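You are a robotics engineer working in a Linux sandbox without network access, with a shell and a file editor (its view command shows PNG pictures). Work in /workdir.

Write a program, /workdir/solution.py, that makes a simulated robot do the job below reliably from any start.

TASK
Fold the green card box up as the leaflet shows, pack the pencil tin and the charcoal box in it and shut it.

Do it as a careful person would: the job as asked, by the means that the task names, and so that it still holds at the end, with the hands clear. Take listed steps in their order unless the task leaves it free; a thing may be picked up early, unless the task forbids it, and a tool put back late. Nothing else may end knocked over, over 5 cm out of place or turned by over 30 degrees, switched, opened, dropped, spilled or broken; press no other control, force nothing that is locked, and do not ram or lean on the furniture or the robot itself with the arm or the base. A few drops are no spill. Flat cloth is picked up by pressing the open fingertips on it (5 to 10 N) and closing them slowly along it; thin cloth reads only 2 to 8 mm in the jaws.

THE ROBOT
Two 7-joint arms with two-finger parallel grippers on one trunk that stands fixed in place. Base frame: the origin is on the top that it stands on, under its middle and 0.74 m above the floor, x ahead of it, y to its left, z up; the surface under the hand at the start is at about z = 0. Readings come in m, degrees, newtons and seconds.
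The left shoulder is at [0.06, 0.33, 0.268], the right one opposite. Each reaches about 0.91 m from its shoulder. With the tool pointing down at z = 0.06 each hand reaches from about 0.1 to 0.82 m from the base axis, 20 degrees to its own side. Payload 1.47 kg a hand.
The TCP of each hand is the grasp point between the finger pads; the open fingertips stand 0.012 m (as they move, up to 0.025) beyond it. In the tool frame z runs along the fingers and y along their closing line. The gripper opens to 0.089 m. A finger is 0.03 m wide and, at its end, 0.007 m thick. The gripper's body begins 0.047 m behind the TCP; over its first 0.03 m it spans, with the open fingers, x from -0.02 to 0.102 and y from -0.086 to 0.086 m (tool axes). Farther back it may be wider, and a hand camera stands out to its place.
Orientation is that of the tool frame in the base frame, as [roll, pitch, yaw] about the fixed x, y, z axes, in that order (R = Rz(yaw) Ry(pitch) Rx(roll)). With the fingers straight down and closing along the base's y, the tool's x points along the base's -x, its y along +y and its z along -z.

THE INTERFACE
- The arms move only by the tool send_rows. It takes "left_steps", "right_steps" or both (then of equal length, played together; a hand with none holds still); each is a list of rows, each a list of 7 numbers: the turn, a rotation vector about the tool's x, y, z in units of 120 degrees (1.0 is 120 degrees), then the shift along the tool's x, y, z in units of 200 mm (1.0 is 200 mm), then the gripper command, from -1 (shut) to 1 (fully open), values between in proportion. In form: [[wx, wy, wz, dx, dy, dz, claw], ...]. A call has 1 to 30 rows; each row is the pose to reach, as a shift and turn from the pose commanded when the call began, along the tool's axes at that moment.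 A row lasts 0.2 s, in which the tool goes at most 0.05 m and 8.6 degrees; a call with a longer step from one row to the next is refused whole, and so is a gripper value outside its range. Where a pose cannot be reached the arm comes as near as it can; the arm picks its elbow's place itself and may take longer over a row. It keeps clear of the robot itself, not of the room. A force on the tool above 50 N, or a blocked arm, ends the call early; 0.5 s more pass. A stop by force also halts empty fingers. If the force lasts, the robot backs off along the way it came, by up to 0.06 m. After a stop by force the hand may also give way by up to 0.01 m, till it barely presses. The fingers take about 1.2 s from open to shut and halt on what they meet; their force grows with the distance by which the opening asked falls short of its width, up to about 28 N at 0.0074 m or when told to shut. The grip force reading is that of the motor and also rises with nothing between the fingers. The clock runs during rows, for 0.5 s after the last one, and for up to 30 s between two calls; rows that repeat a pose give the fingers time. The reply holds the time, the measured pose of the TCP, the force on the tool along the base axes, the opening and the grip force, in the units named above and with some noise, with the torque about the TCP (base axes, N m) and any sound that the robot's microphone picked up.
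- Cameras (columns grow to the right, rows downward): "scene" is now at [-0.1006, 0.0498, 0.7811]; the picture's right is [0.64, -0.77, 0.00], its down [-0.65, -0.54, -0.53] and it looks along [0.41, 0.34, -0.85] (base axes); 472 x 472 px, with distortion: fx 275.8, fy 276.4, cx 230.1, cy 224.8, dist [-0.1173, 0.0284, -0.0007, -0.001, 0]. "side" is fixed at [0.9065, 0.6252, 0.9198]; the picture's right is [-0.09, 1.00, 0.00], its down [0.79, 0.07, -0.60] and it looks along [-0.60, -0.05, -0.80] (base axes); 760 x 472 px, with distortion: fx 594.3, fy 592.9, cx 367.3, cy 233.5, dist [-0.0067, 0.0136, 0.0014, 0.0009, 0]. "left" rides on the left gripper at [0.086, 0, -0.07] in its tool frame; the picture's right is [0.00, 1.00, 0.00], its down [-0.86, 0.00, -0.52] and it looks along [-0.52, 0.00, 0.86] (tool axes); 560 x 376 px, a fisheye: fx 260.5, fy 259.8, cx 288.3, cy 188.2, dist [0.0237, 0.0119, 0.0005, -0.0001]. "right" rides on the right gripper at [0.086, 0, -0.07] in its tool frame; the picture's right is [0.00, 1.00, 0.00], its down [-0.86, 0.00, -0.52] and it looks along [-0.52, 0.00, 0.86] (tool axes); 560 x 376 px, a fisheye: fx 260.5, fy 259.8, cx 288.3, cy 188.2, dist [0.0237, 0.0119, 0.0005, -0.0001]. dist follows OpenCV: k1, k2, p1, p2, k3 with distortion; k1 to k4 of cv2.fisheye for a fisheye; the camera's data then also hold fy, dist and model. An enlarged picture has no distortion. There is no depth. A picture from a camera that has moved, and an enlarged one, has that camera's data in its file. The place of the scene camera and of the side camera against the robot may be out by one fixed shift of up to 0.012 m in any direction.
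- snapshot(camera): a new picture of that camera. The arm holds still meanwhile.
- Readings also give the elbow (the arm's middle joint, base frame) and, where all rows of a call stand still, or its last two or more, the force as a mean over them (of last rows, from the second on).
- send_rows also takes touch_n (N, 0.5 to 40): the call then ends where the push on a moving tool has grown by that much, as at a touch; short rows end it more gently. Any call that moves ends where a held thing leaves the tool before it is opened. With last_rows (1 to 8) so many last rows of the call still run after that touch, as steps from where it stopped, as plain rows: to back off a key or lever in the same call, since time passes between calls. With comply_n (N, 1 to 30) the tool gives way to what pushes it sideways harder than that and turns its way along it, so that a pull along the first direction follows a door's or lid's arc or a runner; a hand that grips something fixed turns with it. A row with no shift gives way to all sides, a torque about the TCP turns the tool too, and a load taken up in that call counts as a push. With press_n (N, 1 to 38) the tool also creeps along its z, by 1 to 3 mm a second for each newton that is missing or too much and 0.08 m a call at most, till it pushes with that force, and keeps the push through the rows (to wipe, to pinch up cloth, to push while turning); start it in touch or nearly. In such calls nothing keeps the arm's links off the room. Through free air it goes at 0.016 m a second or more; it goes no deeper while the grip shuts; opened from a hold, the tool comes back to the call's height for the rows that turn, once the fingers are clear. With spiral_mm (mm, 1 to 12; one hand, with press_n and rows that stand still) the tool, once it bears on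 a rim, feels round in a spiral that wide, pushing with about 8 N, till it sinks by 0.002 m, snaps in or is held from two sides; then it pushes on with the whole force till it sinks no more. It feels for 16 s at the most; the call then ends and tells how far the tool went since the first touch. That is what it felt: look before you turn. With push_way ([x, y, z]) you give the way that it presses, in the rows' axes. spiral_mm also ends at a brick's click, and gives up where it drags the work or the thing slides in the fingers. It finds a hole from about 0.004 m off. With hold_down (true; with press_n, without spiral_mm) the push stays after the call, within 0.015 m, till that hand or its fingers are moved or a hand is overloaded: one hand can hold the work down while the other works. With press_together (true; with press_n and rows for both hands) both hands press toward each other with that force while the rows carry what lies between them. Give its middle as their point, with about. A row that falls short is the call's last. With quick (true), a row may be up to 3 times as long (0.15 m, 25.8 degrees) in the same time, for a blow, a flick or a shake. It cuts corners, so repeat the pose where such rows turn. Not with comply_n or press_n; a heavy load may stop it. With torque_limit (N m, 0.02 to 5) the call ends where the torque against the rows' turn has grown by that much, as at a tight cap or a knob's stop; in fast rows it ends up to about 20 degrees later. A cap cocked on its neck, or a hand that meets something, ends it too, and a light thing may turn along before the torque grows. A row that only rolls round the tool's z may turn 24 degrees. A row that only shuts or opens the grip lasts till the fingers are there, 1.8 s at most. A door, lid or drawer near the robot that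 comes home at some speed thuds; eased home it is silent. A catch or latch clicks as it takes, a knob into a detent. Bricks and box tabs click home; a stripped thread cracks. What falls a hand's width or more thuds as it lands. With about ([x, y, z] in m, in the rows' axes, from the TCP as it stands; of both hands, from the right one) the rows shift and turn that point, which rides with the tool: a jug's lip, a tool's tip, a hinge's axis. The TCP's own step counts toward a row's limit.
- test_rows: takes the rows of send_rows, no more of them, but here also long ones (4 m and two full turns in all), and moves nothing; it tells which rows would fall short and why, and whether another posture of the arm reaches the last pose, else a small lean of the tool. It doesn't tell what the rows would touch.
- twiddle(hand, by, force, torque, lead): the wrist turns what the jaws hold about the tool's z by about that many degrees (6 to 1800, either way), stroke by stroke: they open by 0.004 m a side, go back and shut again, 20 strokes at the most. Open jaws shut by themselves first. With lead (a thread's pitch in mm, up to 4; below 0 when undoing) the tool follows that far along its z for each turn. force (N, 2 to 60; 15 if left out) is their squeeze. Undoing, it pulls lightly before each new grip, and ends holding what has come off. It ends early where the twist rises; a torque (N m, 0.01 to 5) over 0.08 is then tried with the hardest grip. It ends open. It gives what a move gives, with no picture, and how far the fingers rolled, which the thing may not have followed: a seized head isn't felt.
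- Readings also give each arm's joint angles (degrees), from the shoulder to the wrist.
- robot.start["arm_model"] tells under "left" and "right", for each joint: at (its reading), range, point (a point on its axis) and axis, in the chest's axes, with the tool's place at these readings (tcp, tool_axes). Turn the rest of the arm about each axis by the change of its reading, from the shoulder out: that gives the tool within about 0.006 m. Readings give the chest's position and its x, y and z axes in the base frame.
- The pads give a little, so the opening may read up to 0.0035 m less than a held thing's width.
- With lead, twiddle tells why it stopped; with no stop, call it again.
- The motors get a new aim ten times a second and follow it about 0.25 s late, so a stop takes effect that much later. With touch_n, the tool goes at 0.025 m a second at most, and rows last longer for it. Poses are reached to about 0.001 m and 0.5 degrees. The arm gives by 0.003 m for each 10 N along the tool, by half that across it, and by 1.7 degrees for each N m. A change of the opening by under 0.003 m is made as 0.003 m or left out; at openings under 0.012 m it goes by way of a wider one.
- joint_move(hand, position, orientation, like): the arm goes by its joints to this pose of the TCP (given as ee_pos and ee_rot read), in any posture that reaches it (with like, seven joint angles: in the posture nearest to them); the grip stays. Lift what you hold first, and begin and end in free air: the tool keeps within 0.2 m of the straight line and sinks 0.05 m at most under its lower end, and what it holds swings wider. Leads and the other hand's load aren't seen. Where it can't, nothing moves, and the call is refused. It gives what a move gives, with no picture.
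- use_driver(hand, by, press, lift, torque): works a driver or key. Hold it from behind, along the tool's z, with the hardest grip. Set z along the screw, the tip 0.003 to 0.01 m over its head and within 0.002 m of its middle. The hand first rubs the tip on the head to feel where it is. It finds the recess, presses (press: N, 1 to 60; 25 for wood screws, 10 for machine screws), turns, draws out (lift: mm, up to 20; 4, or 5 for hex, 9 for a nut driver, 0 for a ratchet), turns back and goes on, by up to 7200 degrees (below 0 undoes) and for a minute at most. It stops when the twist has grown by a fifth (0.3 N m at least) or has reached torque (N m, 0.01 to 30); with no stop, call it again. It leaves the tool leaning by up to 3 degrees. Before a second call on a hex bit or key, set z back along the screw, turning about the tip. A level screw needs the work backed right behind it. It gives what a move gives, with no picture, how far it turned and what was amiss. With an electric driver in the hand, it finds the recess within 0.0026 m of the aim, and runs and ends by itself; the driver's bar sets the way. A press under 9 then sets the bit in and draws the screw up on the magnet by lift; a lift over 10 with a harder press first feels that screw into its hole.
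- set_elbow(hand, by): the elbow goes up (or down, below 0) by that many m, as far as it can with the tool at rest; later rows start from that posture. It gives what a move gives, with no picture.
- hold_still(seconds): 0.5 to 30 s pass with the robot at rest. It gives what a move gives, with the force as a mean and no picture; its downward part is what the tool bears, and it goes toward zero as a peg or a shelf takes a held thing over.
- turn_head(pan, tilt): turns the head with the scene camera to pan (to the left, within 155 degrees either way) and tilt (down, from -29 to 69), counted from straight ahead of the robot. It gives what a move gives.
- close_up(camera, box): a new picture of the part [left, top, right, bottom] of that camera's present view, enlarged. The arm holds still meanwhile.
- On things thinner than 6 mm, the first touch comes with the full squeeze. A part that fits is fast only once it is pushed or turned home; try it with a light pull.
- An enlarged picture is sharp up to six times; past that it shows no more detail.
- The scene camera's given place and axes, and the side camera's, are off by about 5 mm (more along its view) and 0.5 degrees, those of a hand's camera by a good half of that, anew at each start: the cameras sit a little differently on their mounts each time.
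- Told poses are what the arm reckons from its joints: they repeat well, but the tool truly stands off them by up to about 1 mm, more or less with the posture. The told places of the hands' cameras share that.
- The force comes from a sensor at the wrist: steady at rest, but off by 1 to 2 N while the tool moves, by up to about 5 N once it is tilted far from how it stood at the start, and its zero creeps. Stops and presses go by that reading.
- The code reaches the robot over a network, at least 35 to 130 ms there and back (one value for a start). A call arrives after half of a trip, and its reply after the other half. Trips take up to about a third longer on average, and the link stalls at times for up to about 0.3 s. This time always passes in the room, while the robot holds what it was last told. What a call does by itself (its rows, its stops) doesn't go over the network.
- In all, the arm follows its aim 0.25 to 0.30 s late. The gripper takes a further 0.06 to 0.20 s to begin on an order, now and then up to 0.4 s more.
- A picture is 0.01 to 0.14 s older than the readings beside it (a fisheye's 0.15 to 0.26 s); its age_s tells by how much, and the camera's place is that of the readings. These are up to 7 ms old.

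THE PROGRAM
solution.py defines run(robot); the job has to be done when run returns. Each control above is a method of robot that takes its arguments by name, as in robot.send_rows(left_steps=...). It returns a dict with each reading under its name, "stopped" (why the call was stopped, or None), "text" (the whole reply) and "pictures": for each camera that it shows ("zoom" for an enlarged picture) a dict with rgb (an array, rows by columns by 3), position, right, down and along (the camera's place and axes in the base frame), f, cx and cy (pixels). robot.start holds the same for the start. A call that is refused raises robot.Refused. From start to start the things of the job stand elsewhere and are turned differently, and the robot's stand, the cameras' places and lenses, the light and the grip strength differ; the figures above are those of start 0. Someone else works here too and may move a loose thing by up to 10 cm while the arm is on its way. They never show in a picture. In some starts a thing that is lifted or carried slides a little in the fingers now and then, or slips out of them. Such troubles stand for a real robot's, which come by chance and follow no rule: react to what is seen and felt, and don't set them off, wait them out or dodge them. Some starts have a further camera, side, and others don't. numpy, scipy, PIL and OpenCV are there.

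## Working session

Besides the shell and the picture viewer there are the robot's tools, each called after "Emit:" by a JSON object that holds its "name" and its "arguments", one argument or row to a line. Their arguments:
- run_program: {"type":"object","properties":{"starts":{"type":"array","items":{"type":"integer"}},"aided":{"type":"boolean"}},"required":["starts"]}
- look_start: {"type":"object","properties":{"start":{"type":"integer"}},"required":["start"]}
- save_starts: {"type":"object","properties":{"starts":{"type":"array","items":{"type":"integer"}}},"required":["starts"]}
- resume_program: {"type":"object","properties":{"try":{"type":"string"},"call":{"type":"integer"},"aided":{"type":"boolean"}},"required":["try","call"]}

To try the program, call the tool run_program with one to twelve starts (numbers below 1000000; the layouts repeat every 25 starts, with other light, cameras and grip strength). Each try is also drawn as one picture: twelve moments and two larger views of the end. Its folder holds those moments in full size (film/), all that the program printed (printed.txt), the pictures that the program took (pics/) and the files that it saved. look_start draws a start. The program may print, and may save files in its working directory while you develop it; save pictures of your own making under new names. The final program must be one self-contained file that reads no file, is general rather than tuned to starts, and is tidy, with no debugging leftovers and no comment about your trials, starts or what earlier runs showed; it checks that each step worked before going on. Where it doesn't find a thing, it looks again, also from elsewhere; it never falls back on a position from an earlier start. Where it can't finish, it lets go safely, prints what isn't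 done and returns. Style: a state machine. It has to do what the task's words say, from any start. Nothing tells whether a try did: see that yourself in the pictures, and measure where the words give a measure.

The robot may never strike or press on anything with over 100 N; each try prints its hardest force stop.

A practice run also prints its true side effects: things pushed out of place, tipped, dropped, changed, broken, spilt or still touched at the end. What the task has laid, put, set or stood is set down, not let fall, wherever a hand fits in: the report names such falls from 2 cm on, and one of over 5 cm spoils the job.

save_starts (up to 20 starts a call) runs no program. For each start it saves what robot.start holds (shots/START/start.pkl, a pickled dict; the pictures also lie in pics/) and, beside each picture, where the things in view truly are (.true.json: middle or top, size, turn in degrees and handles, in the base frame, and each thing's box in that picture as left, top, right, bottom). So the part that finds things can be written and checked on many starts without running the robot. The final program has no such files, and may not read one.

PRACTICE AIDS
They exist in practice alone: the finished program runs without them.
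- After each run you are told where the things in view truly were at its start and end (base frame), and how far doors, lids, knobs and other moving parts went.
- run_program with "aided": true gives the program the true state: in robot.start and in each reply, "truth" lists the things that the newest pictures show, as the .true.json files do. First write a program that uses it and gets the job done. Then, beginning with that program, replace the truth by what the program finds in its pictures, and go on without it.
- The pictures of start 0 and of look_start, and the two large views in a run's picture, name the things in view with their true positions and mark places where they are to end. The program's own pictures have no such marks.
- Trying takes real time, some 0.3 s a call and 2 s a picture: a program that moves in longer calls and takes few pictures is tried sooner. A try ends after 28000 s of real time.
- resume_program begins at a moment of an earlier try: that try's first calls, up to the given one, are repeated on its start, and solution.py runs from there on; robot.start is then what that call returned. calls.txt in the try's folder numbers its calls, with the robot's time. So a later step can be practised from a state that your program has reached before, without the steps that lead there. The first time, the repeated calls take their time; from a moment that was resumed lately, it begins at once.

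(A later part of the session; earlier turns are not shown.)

```bash
cd /workdir; cat src/30_plan.py
```

```text
# ---------------------------------------------------------------------------------- where to work

STEADY, WORKING = 0, 1
HOLD_TILT = 47
ENOUGH, AMPLE = 0.012, 0.024
MOVE_COST = 0.15
SIGN = {"right": 1, "left": -1}
TRAY = {"front wall": 89.5, "wall top": 86.5, "inner wall": 93,
        **{f"{side} {part}": 89 for side in SIGN for part in ("side", "front ear")}}
OPEN = {"back wall": 45, "lid": 17}
SHUT = {"back wall": 89, "lid": 93, "flap": 87}


class Need:
    """Fingertip points (x, y, z and maybe a tilt about x, in the box's frame) that a hand must reach,
    turned in one of these ways."""

    def __init__(self, role, width, turns, *points, offset=np.eye(4)):
        self.role, self.width, self.turns, self.points = role, width, turns, np.array([p[:3] for p in points])
        self.poses = np.array([[tip(rx(sum(p[3:])) @ R, p[:3], width) @ offset for p in points] for R in turns])


class Stage:
    """The room that a piece of work takes: the creases that it sets, points that must lie on the table,
    and the hands' needs, that of a steady hand first."""

    def __init__(self, result, firm, *needs):
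        self.result, self.needs = result, needs
        self.firm = np.vstack([rectangle(0.16, 0.16), np.reshape(firm, (-1, 3))])


def upright(*cameras):
    return [down(camera) for camera in cameras]


def holding(y, way, leans, lead=0.0):
    """The lower edge of the shut fingertips on the card at y. The hand leans about a point that lies lead behind them."""
    y, z = y - lead * sin(HOLD_TILT) * sin(way), lead * cos(HOLD_TILT)
    return Need(STEADY, 0, [leaning(way + lean, HOLD_TILT) for lean in leans], (0, y, z), (0, y, z + 0.08), offset=shift(x=0.015, z=lead))


def lid_finger(tilt):
    return [leaning(way, tilt, camera) for way in (-90, -100, -80, -110, -70) for camera in (90, -90)]


def work_stages():
    """name: the ways in which that step can be done."""
    straight, wide = (0, 8, -8, 16, -16), (0, 15, -15, 30, -30, 45, -45)
    between_ears = holding(0.064, -90, straight, 0.03)
    stages = {
        "front wall": [Stage(TRAY, [(0, -0.205, 0)], between_ears,
                             Need(WORKING, 0.045, upright(0, 180), (0, -0.176, 0), (0, -0.07, 0.005),
                                  (0, -0.158, 0.068, 38), (0, -0.06, 0.043, 38)))],
        "flap": [Stage({"flap": 58}, [(0, 0.34, 0)], holding(0.19, 90, wide + (60, -60, 75, -75, 90, -90)),
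                       Need(WORKING, 0.03, upright(0, 180), (0, 0.321, 0, -5), (0, 0.25, 0.03, -16), (0, 0.28, 0.09, -16)))],
        "back wall": [Stage(OPEN, [],
                            Need(STEADY, 0.035, upright(0, 180), (0, FRONT_WALL_Y, 0.03), (0, FRONT_WALL_Y, 0.03, 12)),
                            Need(WORKING, 0, lid_finger(50), (0, 0.35, 0.015), (0, 0.165, 0.135), (0, 0.085, 0.04)))],
        "lid": [Stage(SHUT, [], Need(STEADY, 0, [leaning(90, 25, 180)], (0, -0.13, 0.04), (0, -0.08, 0.055, -15)),
                      Need(WORKING, 0, lid_finger(45), (0, 0.22, 0.08), (0, 0.08, 0.125), (0, 0.015, 0.06)))],
    }
    for name, y in PACKED_Y.items():
        stages[name] = [Stage({}, [], Need(WORKING, 0.06, upright(0, 180), (0, y, 0.008), (0, y, 0.09)))]
    for side, s in SIGN.items():
        leans = np.array([0, 10, -10, 20, 30, 40, 50, 60]) * s
        stages[f"{side} side"] = [
            Stage({f"{side} side": 87}, [(s * 0.155, end * 0.02, 0)], holding(end * 0.058, end * -90, end * leans),
                  Need(WORKING, 0.06, upright(end * -90), (s * 0.118, end * 0.02, 0), (s * 0.02, end * -0.035, 0.02)))
            for end in (1, -1)]
        stages[f"{side} wing"] = [
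            Stage({f"{side} wing": 92}, [(s * 0.14, y, 0), (0, 0.28, 0)], holding(y + end * 0.027, end * -90, end * leans[:n]),
                  Need(WORKING, 0.04, upright(end * -90), (s * 0.116, y, 0), (s * 0.03, y - end * 0.05, 0.015)))
            for end, y, n in ((1, 0.235, 8), (-1, 0.205, 4))]
        for ear, end, holds in (("back", 1, [holding(0.262, -90, wide), holding(-0.058, 90, straight)]),
                                ("front", -1, [between_ears])):
            sweep = Need(WORKING, 0, upright(0, 180, -90),
                         (s * 0.115, end * 0.12, 0.01), (s * 0.05, end * 0.055, 0.01), (s * 0.125, end * 0.05, 0.035))
            stages[f"{side} {ear} ear"] = [Stage({f"{side} {ear} ear": 92}, hold.points[0] * [1, 1.1, 0], hold, sweep) for hold in holds]
    return stages


STAGES = work_stages()


def wall_grips(angles):
    """The poses (in the box's frame) at which a hand can take the box by a wall that stands."""
    grips = []
    if angles["inner wall"] > 80:
        grips += [tip(R, (x, FRONT_WALL_Y, 0.03)) for x in (0, 0.03, -0.03) for R in upright(0, 180)]
    for side, s in SIGN.items():
        if angles[f"{side} side"] > 75 and angles["back wall"] < 20:
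            grips += [tip(R, (s * 0.0865, y, 0.03)) for y in (0, 0.04, -0.04) for R in upright(-90, 90)]
    return np.array(grips)


def in_parts(function, places, size=2000):
    return np.concatenate([function(places[i:i + size]) for i in range(0, max(len(places), 1), size)])


def card_room(room, card, firm, places):
    """The room that the card has toward the furniture and the table's edge, and what stands up toward the robot."""
    B = flat(places)
    return np.minimum.reduce([room.to_furniture(apply(B, card)).min(-1) - 0.003, room.on_table(apply(B, firm)).min(-1) + 0.005,
                              room.to_robot(apply(B, card[card[:, 2] > 0.015])).min(-1, initial=1) + 0.005])


def rate(room, stage, card, hands, places):
    """For each place, the room (up to AMPLE) that a stage has there, then the best turn for each of its needs."""
    B, rating = flat(places), np.zeros((len(places), 1 + len(stage.needs)))
    score = rating[:, 0]
    score[:] = np.minimum(card_room(room, card, stage.firm, places), AMPLE)
    steady = np.zeros((len(places), len(hand_balls(0)) + ARM_BALLS, 3))
    for k, need in enumerate(stage.needs):
        best = np.full(len(places), -1.0)
        in_reach = norm(apply(B, need.points) - SHOULDER[hands[need.role]] * [1, 1, 0]).max(-1) < (0.75 if need.turns[0][2, 2] < -0.99 else 0.88)
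        for j, poses in enumerate(need.poses):
            rows = np.nonzero((score > 0) & (best < score) & in_reach)[0]
            centres, radii, free = room.fit(hands[need.role], B[rows, None] @ poses, need.width)
            free = np.minimum(free.min(-1), score[rows])
            if k:
                mine, other = (centres[free > 0], radii), (steady[rows[free > 0], None], radii)
                free[free > 0] = np.minimum.reduce([free[free > 0], apart(some(mine, 0, ARM_BALLS), other).min(-1),
                                                    apart(some(mine, ARM_BALLS), some(other, 0, ARM_BALLS)).min(-1)])
            better = free > best[rows]
            best[rows[better]], rating[rows[better], 1 + k] = free[better], j
            if need.role == STEADY:
                steady[rows[better]] = centres[better, 0]
        score[:] = best
    return rating


def grip_room(room, grips, places):
    """The room that the best grip of either hand has at each place."""
    B, best = flat(places), np.full(len(places), -1.0)
    for hand, grip in itertools.product(HANDS, grips):
        rows = np.nonzero((best < AMPLE) & (norm(places[:, :2] - SHOULDER[hand][:2]) < 0.82))[0]
        best[rows] = np.maximum(best[rows], room.fit(hand, B[rows] @ grip, 0.035)[2])
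    return best


def near_item(name, places, points, radii=0.0):
    """How near these points or balls come to a loose thing at each of its places."""
    def nearest(part):
        outside = abs(apply(np.linalg.inv(flat(part)), points)) - np.array(ITEMS[name]) * [0.5, 0.5, 1]
        return (norm(np.maximum(outside, 0)) - radii).min(-1)

    return in_parts(nearest, places, 200)


def near_items(card, items, places):
    """How near the card, at each of its places, comes to the loose things (name: place)."""
    nearest = np.ones(len(places))
    for name, place in items.items():
        x, y, _ = coordinates(np.linalg.inv(flat(place)), apply(flat(places), card))
        nearest = np.minimum(nearest, np.maximum(abs(x) - ITEMS[name][0] / 2, abs(y) - ITEMS[name][1] / 2).min(-1))
    return nearest


class Map:
    """The places that the box can be slid to from where it is, each with the cost of the way there."""

    def __init__(self, room, angles, items, start, reach, turn):
        grips, card = wall_grips(angles), card_points(angles, 0.05)
        step = np.array([0.02, 0.02, 7.5]) if len(grips) else np.array([0.01, 0.01, 7.5])
        half = np.round([reach, reach, turn if len(grips) else 0] / step).astype(int)
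        cells = np.argwhere(np.ones(2 * half + 1))
        places = start + (cells - half) * step
        inside = (room.on_table(places * [1, 1, 0]) > 0.03) & (room.to_leaflet(places * [1, 1, 0]) > 0.07)
        cells, places = cells[inside], places[inside]
        free = in_parts(lambda part: card_room(room, card, rectangle(0.15, 0.15), part), places)
        origin = np.argmin(norm((places - start) / step))
        least = min(0, free[origin] - 0.002)
        if len(grips):
            free[free > least] = np.minimum(free[free > least], in_parts(lambda part: grip_room(room, grips, part), places[free > least]))
        keep = (free > least) | (np.arange(len(free)) == origin)
        cells, self.places, free, origin = cells[keep], places[keep], free[keep], keep[:origin].sum()
        blocked = in_parts(lambda part: near_items(card, items, part), self.places) < 0.02
        toll = 1 + 3 * np.clip(1 - free / AMPLE, 0, 3) + 2 * blocked
        a, b = cKDTree(cells).query_pairs(1.8, output_type="ndarray").T
        lengths = norm((self.places[a] - self.places[b]) * [1, 1, 0.002]) * (toll[a] + toll[b]) / 2
        graph = coo_matrix((lengths, (a, b)), (len(cells), len(cells)))
        self.cost, self.previous = dijkstra(graph, directed=False, indices=origin, return_predecessors=True)
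        self.cost += MOVE_COST * blocked
        self.step = step * (half > 0)

    def route(self, node):
        nodes = [node]
        while self.previous[nodes[-1]] >= 0:
            nodes.append(self.previous[nodes[-1]])
        return self.places[nodes[::-1]]


class Station:
    """A step's stage at the best of some places, with its hands (steady, working) and how each is turned."""

    def __init__(self, room, angles, name, stage, hands, places):
        self.name, self.stage, self.hands = name, stage, hands
        self.card = np.vstack([card_points(angles, 0.05), card_points({**angles, **stage.result}, 0.05)])
        rating = in_parts(lambda part: rate(room, stage, self.card, hands, part), places)
        self.rooms, best = rating[:, 0], np.argmax(rating[:, 0])
        self.place, self.room, self.route = places[best], rating[best, 0], places[best, None]
        self.turns = [need.turns[int(j)] for need, j in zip(stage.needs, rating[best, 1:])]
        self.poses = [need.poses[int(j)] for need, j in zip(stage.needs, rating[best, 1:])]

    def room_for(self, name, places):
        """How far a loose thing at these places is from the box on its route, and from the hands at their work."""
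        card = apply(flat(np.vstack([self.route[:-1:3], self.place])), self.card).reshape(-1, 3)
        nearest = near_item(name, places, card)
        for need, poses in zip(self.stage.needs, self.poses):
            balls = hand_balls(need.width)
            centres = apply(flat(self.place) @ poses, balls[:, :3]).reshape(-1, 3)
            nearest = np.minimum(nearest, near_item(name, places, centres, np.tile(balls[:, 3], len(poses))))
        return nearest


def stations(room, angles, names, places):
    return [Station(room, angles, name, stage, (OTHER[hand], hand), places)
            for name in names for stage in STAGES[name] for hand in HANDS]


def cramped(room):
    """What too little room is worth, as a way to slide the box."""
    return np.where(room > 0, 10 * (AMPLE - room) + 80 * np.maximum(ENOUGH - room, 0), np.inf)


def find_station(room, angles, items, place, names, later):
    """A station for one of these steps that has room, takes little moving of the box and suits the later steps too."""
    here = stations(room, angles, names, place[None])
    best = max(here, key=lambda station: station.room)
    if best.room >= ENOUGH:
        return best
    for reach, turn in ((0.16, 45), (0.3, 75), (1.1, 195)):
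        area = Map(room, angles, items, place, reach, turn)
        found = stations(room, angles, names, area.places)
        costs = np.array([area.cost + cramped(station.rooms) for station in found])
        if costs.min() < 2 * reach + 0.1:
            break
    if MOVE_COST + costs.min() >= cramped(best.room):
        if best.room <= 0:
            raise Failed(f"found no place with room for the {names[0]}")
        return best
    cost = costs.min(0)
    nodes = np.nonzero(cost < cost.min() + 3 * MOVE_COST)[0]
    for name in (names[1:] and names) + later[:3]:
        if len(nodes):
            nodes = nodes[np.max([other.rooms for other in stations(room, angles, [name], area.places[nodes])], 0) > ENOUGH + 0.004]
            cost[nodes] -= MOVE_COST
    node = np.argmin(cost)
    best, route = found[np.argmin(costs[:, node])], area.route(node)
    around = np.array(list(itertools.product((0, -0.3, 0.3), repeat=3))) * area.step
    best = Station(room, angles, best.name, best.stage, best.hands, route[-1] + around)
    best.route = np.vstack([route, best.place])
    return best
```

```bash
cd /workdir; cat src/40_arms.py
```

```text
# ---------------------------------------------------------------------------------- moving the arms

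# The room that a travelling arm keeps: to its limits, the robot, the furniture, the table, what is on it, the other arm.
MARGINS = np.array([0.008, 0.014, 0.02, 0.012, 0.014, 0.028])


def polar(hand, M):
    """A pose as azimuth, radius and height about the shoulder, the fingers' lean (two numbers) and their roll."""
    offset = M[:3, 3] - SHOULDER[hand]
    R = rz(-heading(offset)) @ M[:3, :3]
    lean = unit(np.cross(-UP, R[:, 2])) * np.degrees(np.arccos(np.clip(-R[2, 2], -1, 1)))
    return np.array([heading(offset), norm(offset[:2]), M[2, 3], lean[0], lean[1], heading(spin(lean).T @ R[:, 0])])


def from_polar(hand, q):
    azimuth, radius, height, _, _, roll = q.T
    position = np.stack([radius * cos(azimuth), radius * sin(azimuth), height], -1) + SHOULDER[hand] * [1, 1, 0]
    return pose(rz(azimuth) @ spin(q[:, 3:] * [1, 1, 0]) @ down(roll), position)


def rows_between(a, b):
    """About how many rows it takes from one polar pose to another."""
    azimuth, radius, height, lean_x, lean_y, roll = (b - a).T
    length = np.sqrt((np.radians(azimuth) * (a + b).T[1] / 2) ** 2 + radius ** 2 + height ** 2)
    return np.maximum(length / 0.038, np.sqrt(lean_x ** 2 + lean_y ** 2 + (azimuth + roll) ** 2) / 7.6) + 0.1 * length / 0.038


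class Arms:
    """Both arms: their last readings and orders, straight moves, and ways round what stands in the room."""

    def __init__(self, robot):
        self.robot, self.reading, self.heard = robot, robot.start, ""
        self.aim = {hand: self.pose(hand) for hand in HANDS}
        self.opening = {hand: self.width(hand) for hand in HANDS}
        self.room, self.clutter = None, None
        self.busy, self.loaded = None, None
        self.random = np.random.default_rng(0)

    def call(self, control, **arguments):
        try:
            reply = getattr(self.robot, control)(**arguments)
        except self.robot.Refused as refusal:
            raise Failed(f"{control} was refused: {refusal}") from refusal
        self.reading = {**self.reading, **reply}
        self.heard += str(reply.get("heard", ""))
        return reply

    def pose(self, hand):
        turn = Rotation.from_euler("xyz", self.reading[f"{hand}_ee_rot"], degrees=True)
        return pose(turn.as_matrix(), self.reading[f"{hand}_ee_pos"])

    def width(self, hand):
        return self.reading[f"{hand}_gripper_width"]

    def force(self, hand):
        return np.array(self.reading[f"{hand}_ft_force"])

    def joints(self, hand):
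        return np.array(self.reading[f"{hand}_joint angles"]) * MIRROR[hand]

    def balls(self, hand):
        return posture(hand, self.pose(hand), self.width(hand), self.joints(hand))[:2]

    def wait(self, seconds):
        self.call("hold_still", seconds=float(seconds))

    def row(self, hand, goal, width):
        aim = self.aim[hand]
        step = aim[:3, :3].T @ (goal[:3, 3] - aim[:3, 3])
        return np.r_[turn_between(aim, goal) / 120, step / 0.2, np.clip(width / 0.0445 - 1, -1, 1)]

    def move(self, hand, *waypoints, step=0.04, turn=8.0, pause=0, **options):
        """Goes straight through poses or (pose, opening) pairs. Tells whether touch_n ended the move."""
        track, start, opening = [], self.aim[hand], self.opening[hand]
        for waypoint in waypoints:
            goal, width = waypoint if isinstance(waypoint, tuple) else (waypoint, opening)
            distance, angle = gap(start, goal)
            n = int(np.ceil(max(distance / step, angle / turn, abs(width - opening) / 0.015, 1) - 1e-6))
            track += [(between(start, goal, i / n), opening + (width - opening) * i / n) for i in range(1, n + 1)]
            start, opening = goal, width
        track += [(start, opening)] * pause
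        for _ in range(len(track) + 5):
            rows = list(itertools.takewhile(lambda r: abs(r).max() <= 1, (self.row(hand, *entry) for entry in track[:30])))
            reply = self.call("send_rows", **{f"{hand}_steps": np.array(rows).tolist()}, **options)
            stopped, done = reply["stopped"], len(rows)
            if stopped and (number := re.search(r"row (\d+)", stopped)):
                done = min(int(number.group(1)), done)
            self.aim[hand], self.opening[hand] = track[done - 1]
            if any("out of reach" in key for key in reply) and gap(self.aim[hand], self.pose(hand))[0] > 0.006:
                self.aim[hand] = self.pose(hand)
                raise Cramped(f"the {hand} arm falls short")
            if stopped or "press_n" in options:
                self.aim[hand] = self.pose(hand)
            if stopped and "touch_n" in options and "as much as" in stopped:
                return True
            if stopped and ("left the tool" not in stopped or hand == self.loaded):
                raise Failed(f"the {hand} arm was stopped: {stopped}")
            track = track[done - 1 if stopped else done:]
            if not track:
                return False
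        raise Failed(f"the {hand} arm keeps being stopped")

    def arrive(self, hand, tolerance=0.0012):
        """Makes sure, in free air, that the hand is where it was sent."""
        goal = self.aim[hand]
        for attempt in range(4):
            distance, angle = gap(self.pose(hand), goal)
            if distance < tolerance * max(1, attempt) and angle < 0.7 * max(1, attempt):
                return
            if attempt == 0:
                self.wait(0.5)
                continue
            self.aim[hand] = self.pose(hand)
            if attempt == 3 or distance > 0.05:
                raise Cramped(f"the {hand} hand doesn't get to where it was sent")
            self.move(hand, goal, step=0.01, pause=2)

    def straighten(self, hand):
        """Brings the elbow back up to the posture that the plans reckon with; the hand stays."""
        planned = posture(hand, self.aim[hand], self.width(hand))[0]
        for _ in range(6):
            drift = norm(self.balls(hand)[0] - planned).max()
            if drift < 0.03:
                return
            self.call("set_elbow", hand=hand, by=0.2)
            if norm(self.balls(hand)[0] - planned).max() > drift - 0.01:
                return

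    def grip(self, hand, width):
        self.move(hand, (self.aim[hand], width), pause=2)
        return self.width(hand)

    def lift(self, hand, height, step=0.02):
        """Straight up, to a TCP at least that high."""
        self.move(hand, shift(z=max(0, height - self.aim[hand][2, 3])) @ self.aim[hand], step=step)
        self.aim[hand] = self.pose(hand)

    def clearance(self, hand, poses, width, clutter, others, joints=None):
        """For each pose, the room left in each of the respects that MARGINS lists; others is a set of balls or None."""
        centres, radii, gaps = self.room.gaps(hand, poses, width, joints)
        tool = some((centres, radii), LOWER_BALLS)
        if hand == self.loaded:
            load = apply(poses, [(0.045, 0, 0.005), (-0.045, 0, 0.005)])
            tool = np.hstack([tool[0], load]), np.r_[tool[1], 0.028, 0.028]
            gaps[:, 1:] = np.minimum(gaps[:, 1:], np.stack([self.room.to_robot(load), self.room.to_furniture(load)], -1).min(1) - 0.028)
        return np.c_[gaps, (tool[0][..., 2] - tool[1]).min(-1), apart(tool, (clutter, 0.005)),
                     apart((centres, radii), others) if others else np.ones(len(poses))]

    def way(self, hand, goal, width, others):
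        """The quickest of many ways to the goal that keeps clear, as a list of poses, or None."""
        ends, random = np.array([polar(hand, self.aim[hand]), polar(hand, goal)]), self.random
        vias = ends + random.random((1200, 2, 1)) ** 3 * (ends[::-1] - ends) * 0.6
        scale = np.linspace(0, 1, len(vias))[:, None] ** 0.7
        vias += random.normal(size=vias.shape) * scale[..., None] * [12, 0, 0, 5, 5, 20]
        vias[..., 1] += scale * (random.uniform(0.22, 0.55, vias.shape[:2]) - vias[..., 1]) * (random.random(vias.shape[:2]) < 0.6)
        vias[..., 2] = np.minimum(vias[..., 2] + scale * random.uniform(0, 0.4, vias.shape[:2]), max(TRAVEL_Z, ends[:, 2].max()))
        erect = random.random(len(vias)) < scale[:, 0] / 2
        vias[erect, :, 3:5] *= 0.3
        effort = rows_between(ends[0], vias[:, 0]) + rows_between(vias[:, 0], vias[:, 1]) + rows_between(vias[:, 1], ends[1])
        clutter, wanted = self.clutter(), solve(hand, goal)
        at_ends = self.clearance(hand, np.array([self.aim[hand], goal]), width, clutter, others, np.array([self.joints(hand), wanted]))

        def keeps_clear(poses, joints=None, grace=0.0):
            away = norm(poses[:, None, :3, 3] - [self.aim[hand][:3, 3], goal[:3, 3]])
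            needed = np.minimum(MARGINS, (at_ends - 0.003 + 0.12 * away[..., None]).min(1))
            return (self.clearance(hand, poses, width, clutter, others, joints) >= needed - grace).all(-1)

        fair = keeps_clear(from_polar(hand, vias.reshape(-1, 6)), grace=0.01).reshape(-1, 2).all(1)
        for i in np.nonzero(fair)[0][np.argsort((effort + (hand == self.loaded) * 30 * vias[..., 2].sum(1))[fair])]:
            corners = [ends[0], *vias[i], ends[1]]
            steps = [np.linspace(a, b, 2 * int(rows_between(a, b) + 1) + 1) for a, b in zip(corners, corners[1:])]
            poses = from_polar(hand, np.vstack(steps))
            if not keeps_clear(poses[::4], grace=0.03).all():
                continue
            joints = np.array(list(itertools.accumulate(poses, lambda seed, M: solve(hand, M, seed), initial=self.joints(hand)))[1:])
            if abs(joints[-1] - wanted)[3:].max() < 35 and keeps_clear(poses, joints).all():
                return list(from_polar(hand, np.vstack([leg[::2] for leg in steps])))
        return None

    def follow(self, hand, path, width):
        self.move(hand, (path[0], width), *path[1:], step=0.025 if hand == self.loaded else 0.045, turn=8.4)
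        self.straighten(hand)
        self.arrive(hand)

    def give_way(self, hand, balls):
        """Takes the arm to the nearest resting pose that is well clear of these balls and of the other arm."""
        now, width, other = polar(hand, self.aim[hand]), self.opening[hand], self.balls(OTHER[hand])
        rests = np.array(list(itertools.product(range(-135, 136, 15), (0.27, 0.34, 0.42, 0.5, 0.6), (0.2, TRAVEL_Z), [0], [0],
                                                {np.clip(now[5], -140, 140), now[5] / 2})))
        poses = from_polar(hand, rests)
        good = np.nonzero((self.clearance(hand, poses, width, self.clutter(), other) > MARGINS + 0.005).all(-1))[0]
        away = in_parts(lambda part: apart(posture(hand, part, width), balls), poses[good], 50)
        effort = rows_between(now, rests[good]) + 200 * np.maximum(0.07 - away, 0)
        for i in good[away > MARGINS[-1]][np.argsort(effort[away > MARGINS[-1]])][:8]:
            if path := self.way(hand, poses[i], width, other):
                return self.follow(hand, path, width)
        raise Failed(f"the {hand} arm finds nowhere to rest")

    def make_room(self, hand, poses, width):
        """An idle other arm gives way to the hand at these poses."""
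        other, (centres, radii, _) = OTHER[hand], posture(hand, np.array(poses), width)
        if other != self.busy and apart((centres, radii), self.balls(other)).min() < MARGINS[-1]:
            self.give_way(other, (centres.reshape(-1, 3), np.tile(radii, len(centres))))

    def travel(self, hand, goal, width, then=()):
        """Takes the hand to the goal. An idle other arm gives way, also to the poses that then follow."""
        other, wide = OTHER[hand], max(width, self.width(hand))
        for attempt in range(3):
            self.aim[hand] = self.pose(hand)
            try:
                self.make_room(hand, [goal, *then], wide)
                path = self.way(hand, goal, wide, self.balls(other))
                if not path and other != self.busy and (path := self.way(hand, goal, wide, None)):
                    self.make_room(hand, [*path, *then], wide)
                if path:
                    return self.follow(hand, path, width)
            except Cramped:
                pass
        raise Cramped(f"the {hand} arm finds no clear way")
```

```bash
cd /workdir; cat src/50_shot.py src/52_fit.py
```

```text
# ---------------------------------------------------------------------------------- pictures

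HAND_CAMERA = pose(np.array([[0, 1, 0], [-0.856, 0, -0.517], [-0.517, 0, 0.856]]).T, (0.086, 0, -0.07))

WOOD = np.array([1.19, 1, 0.72])
# How much a colour looks like each thing's: above 0 it does. red and blue are ratios to green.
LOOKS = {
    "card": lambda red, blue, green: np.minimum(0.88 + 9 / green - red, 0.85 - blue) / 0.09,
    "pencil tin": lambda red, blue, green: np.minimum(blue + 0.3 * red - 1.29, np.minimum(red - 0.5, 1.4 - red)) / 0.12,
    "charcoal box": lambda red, blue, green: np.minimum((red - 1.08 - 48 / (green + 16)) / 0.12, (0.72 - blue) / 0.08),
    "leaflet": lambda red, blue, green: np.minimum(np.minimum(blue - 0.5 * red - 0.24, red - 0.85) / 0.05, (green - 70) / 30),
    "table": lambda red, blue, green: (1.43 - red) / 0.14,
    "anything": lambda red, blue, green: green,
}


def fixed_balls():
    """Balls that cover the mast, the arms' columns and their base plates."""
    parts = MAST + PLUGS + list(COLUMN.values())
    balls = np.array([(*centre, radius) for a, b, radius in parts for centre in np.linspace(a, b, int(norm(np.subtract(b, a)) / radius) + 2)])
    return balls[balls[:, 2] < 0.55, :3], balls[balls[:, 2] < 0.55, 3]


def joined(*sets):
    return np.vstack([balls[0] for balls in sets]), np.concatenate([balls[1] for balls in sets])


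def hidden(eye, points, balls):
    """Whether a ball stands between the eye and each point. Balls at the eye itself don't count."""
    centres, radii = balls[0] - eye, balls[1]
    far = norm(centres) > np.maximum(radii + 0.005, 0.055)
    rays = points - eye
    along = np.clip(unit(rays) @ centres[far].T, 0, norm(rays)[..., None])
    return (dot(centres, centres)[far] - 2 * along * (unit(rays) @ centres[far].T) + along ** 2 < radii[far] ** 2).any(-1)


def balanced(rgb):
    """The picture without its colour cast, as told by the well-lit wood of the table."""
    ratios = (rgb / rgb[..., 1:2])[(rgb[..., 1] > 110) & (rgb[..., 0] < 250)]
    wood = ratios[(abs(ratios - WOOD) < (0.16, 1, 0.12)).all(-1) & (ratios[:, 0] - ratios[:, 2] > 0.3)]
    return rgb * np.float32(WOOD / np.median(wood, 0)) if len(wood) > 2000 else rgb


class Shot:
    """A picture, its camera's pose, and the balls of the robot that may hide things in it."""

    def __init__(self, picture, balls, hand=None):
        self.picture, self.balls, self.hand = picture, balls, hand
        axes = Rotation.from_matrix(np.array([picture["right"], picture["down"], picture["along"]]).T).as_matrix()
        self.told = self.camera = pose(axes, picture["position"])
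        self.colours = np.moveaxis(balanced(cv2.GaussianBlur(picture["rgb"].astype(np.float32), (0, 0), 0.7) + 6), -1, 0)
        self.charts = {}

    def sample(self, pixels):
        """Red, green and blue at the pixels."""
        return np.array([map_coordinates(plane, np.moveaxis(pixels, -1, 0)[::-1], order=1, mode="nearest") for plane in self.colours])

    def evidence(self, thing, points):
        """From -1 to 1, how much each point looks like the thing; 0 where it can't be seen."""
        if thing not in self.charts:
            red, green, blue = self.colours
            chart = np.clip(LOOKS[thing](red / green, blue / green, green), -1, 1) * np.clip((red + green - 30) / 30, 0, 1)
            rays, turns = self.balls[0] - self.camera[:3, 3], np.arange(0, 360, 20)[:, None]
            for ray, radius in zip(rays, self.balls[1]):
                if norm(ray) > max(radius + 0.005, 0.055) and dot(unit(ray), self.camera[:3, 2]) > 0.3:
                    across = unit(np.cross(ray, UP + 0.01))
                    ring = ray + (cos(turns) * across + sin(turns) * np.cross(unit(ray), across)) * radius / np.sqrt(1 - radius ** 2 / dot(ray, ray))
                    cv2.fillConvexPoly(chart, cv2.convexHull(self.project(ring + self.camera[:3, 3])[0].astype(np.int32)), 0)
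            self.charts[thing] = chart
        pixels, seen = self.project(points)
        column, row = np.moveaxis(np.round(pixels * seen[..., None]).astype(int), -1, 0)
        return self.charts[thing][row, column] * seen

    def project(self, points, camera=None):
        """Columns and rows of the points, and whether they are in the picture."""
        picture, k = self.picture, self.picture.get("dist")
        x, y, z = coordinates(np.linalg.inv(self.camera if camera is None else camera), points)
        off_axis = np.arctan2(np.hypot(x, y), z)
        if picture.get("model") == "fisheye":
            scale = off_axis * np.polyval([*k[::-1], 1], off_axis ** 2) / (np.hypot(x, y) + 1e-12)
            u, v, inside = x * scale, y * scale, off_axis < 1.1
        else:
            u, v, inside = x / np.maximum(z, 0.01), y / np.maximum(z, 0.01), off_axis < 0.93
            if k is not None:
                r2 = np.minimum(u * u + v * v, 2)
                scale = np.polyval([k[4], k[1], k[0], 1], r2)
                u, v = (u * scale + 2 * k[2] * u * v + k[3] * (r2 + 2 * u * u), v * scale + k[2] * (r2 + 2 * v * v) + 2 * k[3] * u * v)
        pixels = np.stack([picture["f"] * u + picture["cx"], picture.get("fy", picture["f"]) * v + picture["cy"]], -1)
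        return pixels, inside & ((pixels > 2) & (pixels < np.array(picture["rgb"].shape[1::-1]) - 3)).all(-1)


def grid(place, reach, step):
    """Places round this one; reach and step are each a length and an angle."""
    counts = np.round(np.divide(reach, step)).astype(int)[[0, 0, 1]]
    return place + (np.argwhere(np.ones(2 * counts + 1)) - counts) * np.array(step)[[0, 0, 1]]


def likeness(shot, thing, shape, places):
    """Up to 1, how well a thing at each place suits the picture; shape is (points on it, points beside it)."""
    on, beside = (shot.evidence(thing, apply(flat(places), points)) for points in shape)
    return on.mean(-1) - np.maximum(beside, 0).sum(-1) / max(1, beside.shape[-1])


def locate(shots, thing, shape, places, step, count=1):
    """The places, refined from the best of these, at which a thing suits the pictures best; each with its score."""
    def scores(part):
        return sum(likeness(shot, thing, shape, part) for shot in shots)

    found, rough = [], in_parts(scores, places, 300)
    for _ in range(count):
        best = places[np.argmax(rough)]
        rough[(norm((places - best) * [1, 1, 0]) < 3 * step[0]) & (abs(wrap(places[:, 2] - best[2])) < 3 * step[1])] = -np.inf
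        for scale in (0.5, 0.25, 0.12):
            around = grid(best, np.multiply(step, 2 * scale), np.multiply(step, scale))
            fine = scores(around)
            best = around[fine >= fine.max() - 1e-6].mean(0)
        found.append((best, fine.max()))
    return sorted(found, key=lambda entry: -entry[1])


# ---------------------------------------------------------------------------------- the card's edges in pictures

# A state lists the box's place, the angles of its creases, and each hand camera's turn and shift on its mount.
PLACE, ANGLES = slice(0, 3), slice(3, 3 + len(PANELS))
MOUNT = {hand: slice(ANGLES.stop + 6 * k, ANGLES.stop + 6 * k + 6) for k, hand in enumerate(HANDS)}
CREASE = {name: ANGLES.start + k for k, name in enumerate(PANELS)}
SPREADS = np.r_[0.005, 0.005, 1.5, 1e-3, [2.0] * (len(PANELS) - 1), [0.35, 0.35, 0.35, 0.003, 0.003, 0.006] * 2]


class Outline:
    """The borders of both faces of all panels as the blank lies flat, and a chart of it in millimetres."""

    def __init__(self):
        self.chart, parts = np.zeros((540, 300), np.uint8), []
        for k, (_, _, outline) in enumerate(PANELS.values()):
            cv2.fillPoly(self.chart, [np.round(16 * (1000 * outline[:, :2] + (150, 200))).astype(np.int32)], k + 1, shift=4)
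            points, along = rim(outline, 0.007)
            outward = np.cross(along, UP) * np.sign(np.cross(outline, np.roll(outline, -1, 0))[:, 2].sum())
            parts += [(np.full(len(points), k), points + z * UP, along, outward) for z in (0, CARD)]
        self.panel, self.points, self.along, self.outward = map(np.concatenate, zip(*parts))
        self.cut = self.panel_at(self.points + 0.0014 * self.outward) < 0

    def panel_at(self, points):
        column, row = np.moveaxis(np.round(1000 * points[..., :2] + (150, 200)).clip(0, (299, 539)).astype(int), -1, 0)
        return self.chart[row, column].astype(int) - 1

    def hits(self, poses, eye, points):
        """For each panel and each point, at what part of the way from the eye to the point the ray meets that panel."""
        inverse = np.linalg.inv(poses)
        start, end = apply(inverse, eye[None]), apply(inverse, points)
        part = (CARD / 2 - start[..., 2]) / (end[..., 2] - start[..., 2] + 1e-12)
        met = self.panel_at(start + part[..., None] * (end - start)) == np.arange(len(poses))[:, None]
        return np.where(met & (part > 0), part, np.inf)

    def placed(self, state, rows=slice(None)):
        """The panels' poses and these border points in the base frame."""
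        poses = flat(state[PLACE]) @ panel_poses(dict(zip(PANELS, state[ANGLES])))
        return poses, apply(poses[self.panel[rows]], self.points[rows, None])[:, 0]

    def in_view(self, state, eye, balls, rows):
        """Those of these border points where green should end as seen from the eye, and a step across the edge at each."""
        poses, points = self.placed(state, rows)
        R, ray, distance = poses[self.panel[rows], :3, :3], unit(points - eye), norm(points - eye)
        along, outward = ((R @ ways[rows, :, None])[..., 0] for ways in (self.along, self.outward))
        through, across = R[..., 2] * (CARD - 2 * self.points[rows, 2:]), unit(np.cross(ray, along))
        brown = self.cut[rows] & (dot(outward, ray) < 0)
        step = across * (np.sign(dot(across, np.where(brown[:, None], through, outward))) * distance * 0.011)[:, None]
        keep = (brown | (dot(through, ray) > 0)) & (abs(dot(ray, along)) < 0.95) & ~hidden(eye, points, balls)
        wide = brown & (abs(dot(through, across)) > 0.006 * distance)
        before, at, beyond = (self.hits(poses, eye, points + k * step) for k in (-1, 0, 1))
        at[self.panel[rows], np.arange(len(rows))] = np.inf
        keep &= np.isfinite(before).any(0) & (wide | ~np.isfinite(beyond).any(0)) & (at.min(0) > 1 - 0.0005 / distance)
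        return rows[keep], points[keep], along[keep], step[keep]


OUTLINE = Outline()


def camera_of(shot, state):
    if not shot.hand:
        return shot.told
    return shot.told @ pose(spin(state[MOUNT[shot.hand]][:3]), state[MOUNT[shot.hand]][3:])


def match(shot, state, reach, rows=np.arange(len(OUTLINE.panel))):
    """The border points that the picture should show, the way across each edge, and how many pixels off it is found."""
    shot.camera = camera_of(shot, state)
    rows, points, along, step = OUTLINE.in_view(state, shot.camera[:3, 3], shot.balls, rows)
    pixels, inside = shot.project(points)
    tangent = unit(shot.project(points + 0.001 * along)[0] - pixels)
    normal = tangent[:, ::-1] * [1, -1]
    normal *= np.sign(dot(normal, shot.project(points + step)[0] - pixels))[:, None]
    offsets = np.arange(-reach - 2, reach + 2.1, 0.5)
    red, green, _ = shot.sample(pixels[:, None, None] + offsets[:, None, None] * normal[:, None, None]
                                + np.array([-1.5, 0, 1.5])[:, None] * tangent[:, None, None]).mean(-1)
    redness, excess = np.log(red / green), red - green
    card = red < 0.87 * green + 7
    valid = card[:, :-8] & (redness[:, 7:-1] > redness[:, :-8] + 0.12) & (~card[:, 7:-1] | (red[:, 7:-1] > red[:, :-8] + 3))
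    rise = (excess[:, 6:-2] - excess[:, 2:-6]) / (green[:, 4:-4] + 20)
    peak = np.argmax(valid * rise / (1 + (offsets[4:-4] / reach) ** 2), 1)
    near = abs(np.arange(rise.shape[1]) - peak[:, None]) <= 3
    slope = near * np.maximum(excess[:, 5:-3] - excess[:, 3:-5], 0) ** 2 + 1e-9
    off = np.where(valid.any(1), (slope * offsets[4:-4]).sum(1) / slope.sum(1), np.inf)
    keep = inside & (np.isfinite(off) | (green.mean(1) > 24))
    return rows[keep], normal[keep], off[keep]


class Fit:
    """The state that best suits the pictures and a prior, its covariance, and which expected edges were found."""

    def __init__(self, shots, state, covariance, reaches=(14, 9, 6, 4, 3, 3)):
        prior, information = state, np.linalg.inv(covariance)
        for reach in reaches:
            matches = [match(shot, state, reach) for shot in shots]

            def positions(x):
                return np.concatenate([dot(shot.project(OUTLINE.placed(x, rows)[1], camera_of(shot, x))[0], normal)
                                       for shot, (rows, normal, _) in zip(shots, matches)])

            here = positions(state)
            J = np.array([(positions(state + change) - here) / change.sum() for change in np.diag(SPREADS / 50)]).T
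            off = np.concatenate([found for _, _, found in matches])
            trust = np.concatenate([np.full(len(rows), 3 / max(1, len(rows) / 30)) for rows, _, _ in matches]) * np.isfinite(off)
            off, change = np.nan_to_num(off, posinf=99), 0 * state
            for scale in (1, 0.5, 0.3):
                weights = trust / (1 + ((off - J @ change) / (scale * reach)) ** 2) ** 2
                total = information + J.T * weights @ J
                change = np.linalg.solve(total, J.T * weights @ off + information @ (prior - state))
            state = state + change
        self.state, self.covariance = state, np.linalg.inv(total)
        self.panel = OUTLINE.panel[np.concatenate([rows for rows, _, _ in matches])]
        self.found = abs(off - J @ change) < 1.6
        self.score = self.found.sum() - 0.7 * (~self.found).sum()
        self.spreads = np.sqrt(np.diag(self.covariance))

    def sure(self):
        return self.found.sum() > 30 and self.found.mean() > 0.62

    def count(self, name):
        """How many points of a panel's border were found, and how many were missed."""
        mine = self.panel == CREASE[name] - ANGLES.start
        return (mine & self.found).sum(), (mine & ~self.found).sum()


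def family(name):
    """A panel and all that hang on it."""
    return [name] + [member for child, (parent, _, _) in PANELS.items() if parent == name for member in family(child)]


def swing(shots, state, name):
    """The state with that crease at the angle where the pictures show most of its panels' edges."""
    rows = np.nonzero(np.isin(OUTLINE.panel + ANGLES.start, [CREASE[member] for member in family(name)]))[0]
    states = np.tile(state, (45, 1))
    states[1:, CREASE[name]] = np.linspace(-10, 119, 44)

    def score(x):
        off = np.concatenate([match(shot, x, 4, rows)[2] for shot in shots])
        return (1.5 / (1 + (off / 2.5) ** 2) - 0.5).sum()

    scores = np.array([score(x) for x in states])
    return states[np.argmax(scores) if scores.max() > max(scores[0] + 2, 2.5) else 0]
```

```bash
cd /workdir; cat src/55_eyes.py
```

```text
# ---------------------------------------------------------------------------------- keeping track

TABLE_DEPTH = 0.75
ROUGH, FINE = 0.004, 0.0013


def page_points(scale, spacing=0.03):
    return rim(LEAFLET.mean(0) + (LEAFLET - LEAFLET.mean(0)) * scale, spacing)[0]


def item_shape(name):
    length, width, height = ITEMS[name]
    on = [rim(rectangle(length - 0.008, width - 0.008, z), spacing)[0] for z, spacing in ((height, 0.014), (0.005, 0.035))]
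    return np.vstack(on), rim(rectangle(length + 0.026, width + 0.026, height / 2), 0.02)[0]


def card_shape(angles):
    return card_points(angles, 0.08, inset=0.004), np.zeros((0, 3))


def near_edge(shots):
    """A pose on the table's edge behind the robot, with y across the table."""
    def step(lines):
        strips = [[(x, side * y, 0) for x in np.arange(-0.9, 0.9, 0.04) for y in (0.008, 0.025)] for side in (1, -1)]
        table, floor = (sum(shot.evidence("table", apply(flat(lines), strip)) for shot in shots) for strip in strips)
        return (np.maximum(table, 0) * np.maximum(-floor, 0)).sum(-1)

    lines = np.array([place_of(flat((0, 0, yaw)) @ shift(y=-back)) for yaw in range(-180, 1, 2) for back in np.arange(0.05, 0.5, 0.01)])
    lines = lines[apply(np.linalg.inv(flat(lines)), list(SHOULDER.values()))[..., 1].min(-1) > 0.04]
    scores = in_parts(step, lines, 300)
    return flat(lines[scores > 0.97 * scores.max()].mean(0)) if scores.max() > 8 else None


def table_places(table, step, turns):
    places = np.array([(x, y, 0) for x in np.arange(-0.4, 1, step) for y in np.arange(-1, 1, step)])
    across = coordinates(np.linalg.inv(table), places)[1]
    places = places[(across > 0) & (across < TABLE_DEPTH) & (norm(places) < 1.05)]
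    return np.vstack([places + [0, 0, yaw] for yaw in turns])


def find_leaflet(shots, table):
    """The leaflet's place, or None: a white page on the table that faces the robot and has green pictures on it."""
    places = table_places(table, 0.04, range(0, 360, 15))
    places = places[(Room.to_robot(apply(flat(places), page_points(1, 0.1))).min(-1) > 0.03) & (dot(flat(places)[:, :3, 1], places * [1, 1, 0]) > 0)]
    pictures, found = np.vstack([page_points(scale, 0.015) for scale in np.arange(0.1, 0.9, 0.1)]), []
    for place, _ in locate(shots[2:], "leaflet", (page_points(0.94), page_points(1.1)), places, (0.04, 15), 8):
        place, score = locate(shots, "leaflet", (page_points(0.97), page_points(1.04)), grid(place, (0.04, 6), (0.01, 2)), (0.01, 2))[0]
        if 0.04 < max((shot.evidence("card", apply(flat(place), pictures)) > 0).mean() for shot in shots[2:]) < 0.5:
            found.append((place, score))
    place, score = max(found, key=lambda entry: entry[1], default=(None, 0))
    return place if score > 0.45 else None


class Eyes:
    """What is known of the box and the loose things, and the looks that keep it up to date."""

    def __init__(self, arms):
        self.arms, arms.clutter = arms, self.solid_points
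        self.place, self.angles, self.items = None, dict.fromkeys(PANELS, 0.0), {}
        self.mounts, self.covariance = np.zeros(12), np.diag(SPREADS ** 2)
        self.packed, self.tied = set(), None

    def box(self):
        """The box's pose; while a hand holds it, it goes where that hand goes."""
        if not self.tied:
            return flat(self.place)
        hand, position = self.tied
        return flat(self.place + (self.arms.pose(hand)[:3, 3] - position) * [1, 1, 0])

    def tie(self, hand):
        if self.place is not None:
            self.place = place_of(self.box())
        self.tied = (hand, self.arms.pose(hand)[:3, 3]) if hand else None

    def state(self):
        return np.r_[place_of(self.box()), list(self.angles.values()), self.mounts]

    def knows_camera(self, hand):
        return np.diag(self.covariance)[MOUNT[hand]][3:].max() < 0.0015 ** 2

    def loose(self):
        return {name: place for name, place in self.items.items() if name not in self.packed}

    def solid_points(self, without=None):
        points = [np.array([[0, 0, -1.0]])]
        if self.place is not None:
            points.append(apply(self.box(), card_points(self.angles, 0.03)))
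        points += [apply(flat(place), rim(rectangle(*ITEMS[name]), 0.02)[0]) for name, place in self.loose().items() if name != without]
        return np.vstack(points)

    # -- taking pictures

    def screens(self):
        """Balls that cover the robot and the leaflet."""
        sets = [fixed_balls(), *map(self.arms.balls, HANDS)]
        if self.arms.room:
            page = apply(self.arms.room.leaflet, np.vstack([page_points(scale) for scale in (0.9, 0.7, 0.5, 0.3, 0.1)]))
            sets.append((page, np.full(len(page), 0.024)))
        return joined(*sets)

    def shot(self, camera):
        shot = Shot(self.arms.call("snapshot", camera=camera)["pictures"][camera], self.screens(), camera if camera in HANDS else None)
        shot.camera = camera_of(shot, np.r_[np.zeros(ANGLES.stop), self.mounts])
        return shot

    def sight(self, M, points, screens):
        """From 0 to 1, how well the camera of a hand at this pose sees the points."""
        camera = M @ HAND_CAMERA
        x, y, z = coordinates(np.linalg.inv(camera), points)
        seen = (abs(np.arctan2(x, z)) < 0.95) & (abs(np.arctan2(y, z)) < 0.66) & ~hidden(camera[:3, 3], points, screens)
        return (seen * np.minimum(1, 0.2 / norm(points - camera[:3, 3])) ** 0.5).mean()

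    def glance(self, points):
        """Pictures from the hands that see something of the points from where they are."""
        return [self.shot(hand) for hand in HANDS if self.sight(self.arms.pose(hand), points, self.screens()) > 0.12]

    def view(self, points, earlier=()):
        """Takes a free hand to where its camera sees the points well, and otherwise than in the earlier shots."""
        arms, options, count, random = self.arms, [], 400, self.arms.random
        middle, size = points.mean(0), norm(points - points.mean(0)).max()
        for hand in (hand for hand in HANDS if hand != arms.busy):
            width, other = arms.opening[hand], arms.balls(OTHER[hand])
            lean = np.maximum(0, random.uniform(-40, 40, count))
            R = rz(heading(middle - SHOULDER[hand])) @ ry(-lean) @ down(random.uniform(-140, 140, count) * cos(2 * lean))
            aims = middle + random.normal(0, 0.05, (count, 3)) * [1, 1, 0]
            distance = random.uniform(0.18, 0.3 + size, (count, 1))
            poses = pose(R, aims - distance * (R @ HAND_CAMERA[:3, 2]) - R @ HAND_CAMERA[:3, 3])
            poses = poses[(poses[:, 2, 3] > 0.1) & (poses[:, 2, 3] < TRAVEL_Z)]
            free = arms.clearance(hand, poses, width, self.solid_points(), other if arms.busy else None)
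            for M in poses[(free > MARGINS + 0.005).all(-1)]:
                mine = posture(hand, M, width)[:2]
                worth = self.sight(M, points, joined(fixed_balls(), other, mine)) - 0.3 * (apart(mine, other) < MARGINS[-1])
                worth += 0.2 * (self.knows_camera(hand) or any(shot.hand == hand for shot in earlier))
                worth += 0.005 * min([70] + [gap(shot.told, M @ HAND_CAMERA)[1] for shot in earlier if shot.hand])
                options.append((worth - 0.004 * rows_between(polar(hand, arms.aim[hand]), polar(hand, M)), hand, M))
        for _, hand, M in sorted(options, key=lambda option: -option[0])[:20:5]:
            try:
                arms.travel(hand, M, arms.opening[hand])
                return self.shot(hand)
            except Cramped:
                continue
        raise Failed("no hand finds a place to look from")

    # -- finding things

    def survey(self):
        """Finds the table's edge, the leaflet and the blank with the head's camera, then looks closely at all things."""
        arms, shots = self.arms, [self.shot(camera) for camera in (*HANDS, "scene")]
        pan, tilt = arms.reading["head pan, tilt"]
        for turn in (35, -35, 70, -70, None):
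            table = near_edge(shots[2:])
            leaflet = None if table is None else find_leaflet(shots, table)
            if leaflet is not None:
                break
            if turn is None:
                raise Failed("the table and the leaflet are not to be seen")
            arms.call("turn_head", pan=float(np.clip(pan + turn, -150, 150)), tilt=float(min(tilt, 60)))
            shots.append(self.shot("scene"))
        arms.room = Room(table, TABLE_DEPTH, flat(leaflet))
        for shot in shots:
            shot.balls = joined(shot.balls, some(self.screens(), len(shot.balls[1])))
        self.place = locate(shots, "card", card_shape(self.angles), table_places(table, 0.04, range(0, 360, 15)), (0.04, 15), 6)[0][0]
        arms.room.covers(apply(self.box(), rectangle(0.27, 0.37)))
        self.spot_items(shots)
        shots += self.look_at_box(within=0.0008, shots=shots[:2])
        for name in ITEMS:
            if name not in self.items:
                self.find_item(name, shots)

    def track(self, shots, worked, slack):
        """Fits the box to the pictures: from where it should be, else from wherever nearby there is green in its shape."""
        own = np.arange(len(SPREADS)) < ANGLES.stop
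        state, covariance = self.state(), self.covariance + np.diag((own * slack * SPREADS) ** 2)
        for name in worked:
            covariance[CREASE[name], CREASE[name]] += 6 ** 2
        fit = Fit(shots, state, covariance)
        if not fit.sure() or fit.spreads[:2].max() > ROUGH or fit.found.mean() < 0.72:
            places = np.vstack([grid(state[PLACE] + [0, 0, turn], (0.14, 40), (0.02, 10)) for turn in (0, 180)[:1 + (not any(state[ANGLES]))]])
            for place, _ in locate(shots, "card", card_shape(self.angles), places, (0.02, 10), 2):
                other = Fit(shots, np.r_[place, state[PLACE.stop:]], covariance + np.diag((own * SPREADS) ** 2))
                fit = other if other.score > fit.score + 8 else fit
        for name in list(PANELS)[1:]:
            found, missed = fit.count(name)
            if (name in worked and found < 3 * missed + 4 or missed > 2 * found + 5) and (swung := swing(shots, fit.state, name))[CREASE[name]] != fit.state[CREASE[name]]:
                covariance[CREASE[name], CREASE[name]] += 6 ** 2
                other = Fit(shots, swung, covariance + np.diag((own * SPREADS / 2) ** 2), (6, 4, 3))
                fit = other if other.found.sum() > fit.found.sum() + 2 and other.score > fit.score else fit
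        return fit

    def look_at_box(self, worked=(), within=ROUGH, slack=1.0, shots=None):
        """Finds the box to within that distance, and the angles of the creases that were worked on. Returns its shots."""
        for attempt in range(5):
            points = apply(self.box(), np.vstack([card_points(self.angles, 0.06)] + [card_points(self.angles, 0.01, [name]) for name in worked]))
            shots = shots + [self.view(points, shots)] if attempt else shots or self.glance(points)
            if not shots:
                continue
            fit = self.track(shots, worked, slack)
            if not fit.sure() and len(shots) > 1:
                fit, shots = max((fit, shots), (self.track(shots[-1:], worked, slack), shots[-1:]), key=lambda pair: pair[0].score)
            if not fit.sure():
                continue
            self.tie(self.tied and self.tied[0])
            self.place = fit.state[PLACE]
            shown = all(fit.spreads[CREASE[name]] < 2.5 and fit.count(name)[0] > max(3, fit.count(name)[1]) for name in worked)
            if fit.spreads[:2].max() < within and fit.spreads[2] < 500 * within and shown or attempt > 2:
                self.angles, self.mounts = dict(zip(PANELS, fit.state[ANGLES])), fit.state[ANGLES.stop:]
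                self.covariance = fit.covariance
                self.spot_items(shots)
                return shots
        raise Failed("the box is not to be seen")

    def spot_items(self, shots):
        """Takes note of the loose things that these pictures show."""
        for name in ITEMS:
            if name not in self.packed:
                self.spot_item(name, shots, self.items.get(name))

    def spot_item(self, name, shots, near=None):
        """Tells whether one of the pictures shows the thing, near that place or anywhere, and takes note of it."""
        room, found = self.arms.room, []
        places = table_places(np.linalg.inv(room.table), 0.02, range(0, 180, 30)) if near is None else grid(near, (0.14, 90), (0.02, 30))
        places = places[(room.to_leaflet(places * [1, 1, 0]) > 0.015) & (room.to_robot(places * [1, 1, 0]) > 0.01)]
        for shot in shots:
            eye = shot.camera[:3, 3]
            if len(steep := places[norm(places[:, :2] - eye[:2]) < 1.6 * eye[2]]):
                place, score = locate([shot], name, item_shape(name), steep, (0.02, 30), 3)[0]
                if score > 0.68:
                    found.append((score - 0.3 * norm(eye - place * [1, 1, 0]), place))
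        if found:
            self.items[name] = max(found, key=lambda entry: entry[0])[1]
            room.covers(apply(flat(self.items[name]), rectangle(*ITEMS[name][:2])))
        return bool(found)

    def find_item(self, name, shots):
        """Looks for a thing all over the table, each time at the nearest part that the pictures haven't shown."""
        room, last = self.arms.room, self.items.get(name, self.place) * [1, 1, 0]
        spots = table_places(np.linalg.inv(room.table), 0.03, [0])
        spots = spots[(room.to_furniture(spots) > 0.03) & (room.to_robot(spots) > 0.02)]
        for _ in range(7):
            if self.spot_item(name, shots):
                return self.packed.discard(name)
            shown = sum(shot.evidence("anything", spots) * np.minimum(1, 0.3 / norm(spots - shot.camera[:3, 3])) ** 2 for shot in shots)
            spot = spots[np.argmin(norm(spots - last) + 0.5 * np.minimum(shown, 2))]
            shots = shots + [self.view(spots[norm(spots - spot) < 0.12], shots)]
        raise Failed(f"the {name} is not to be seen")
```

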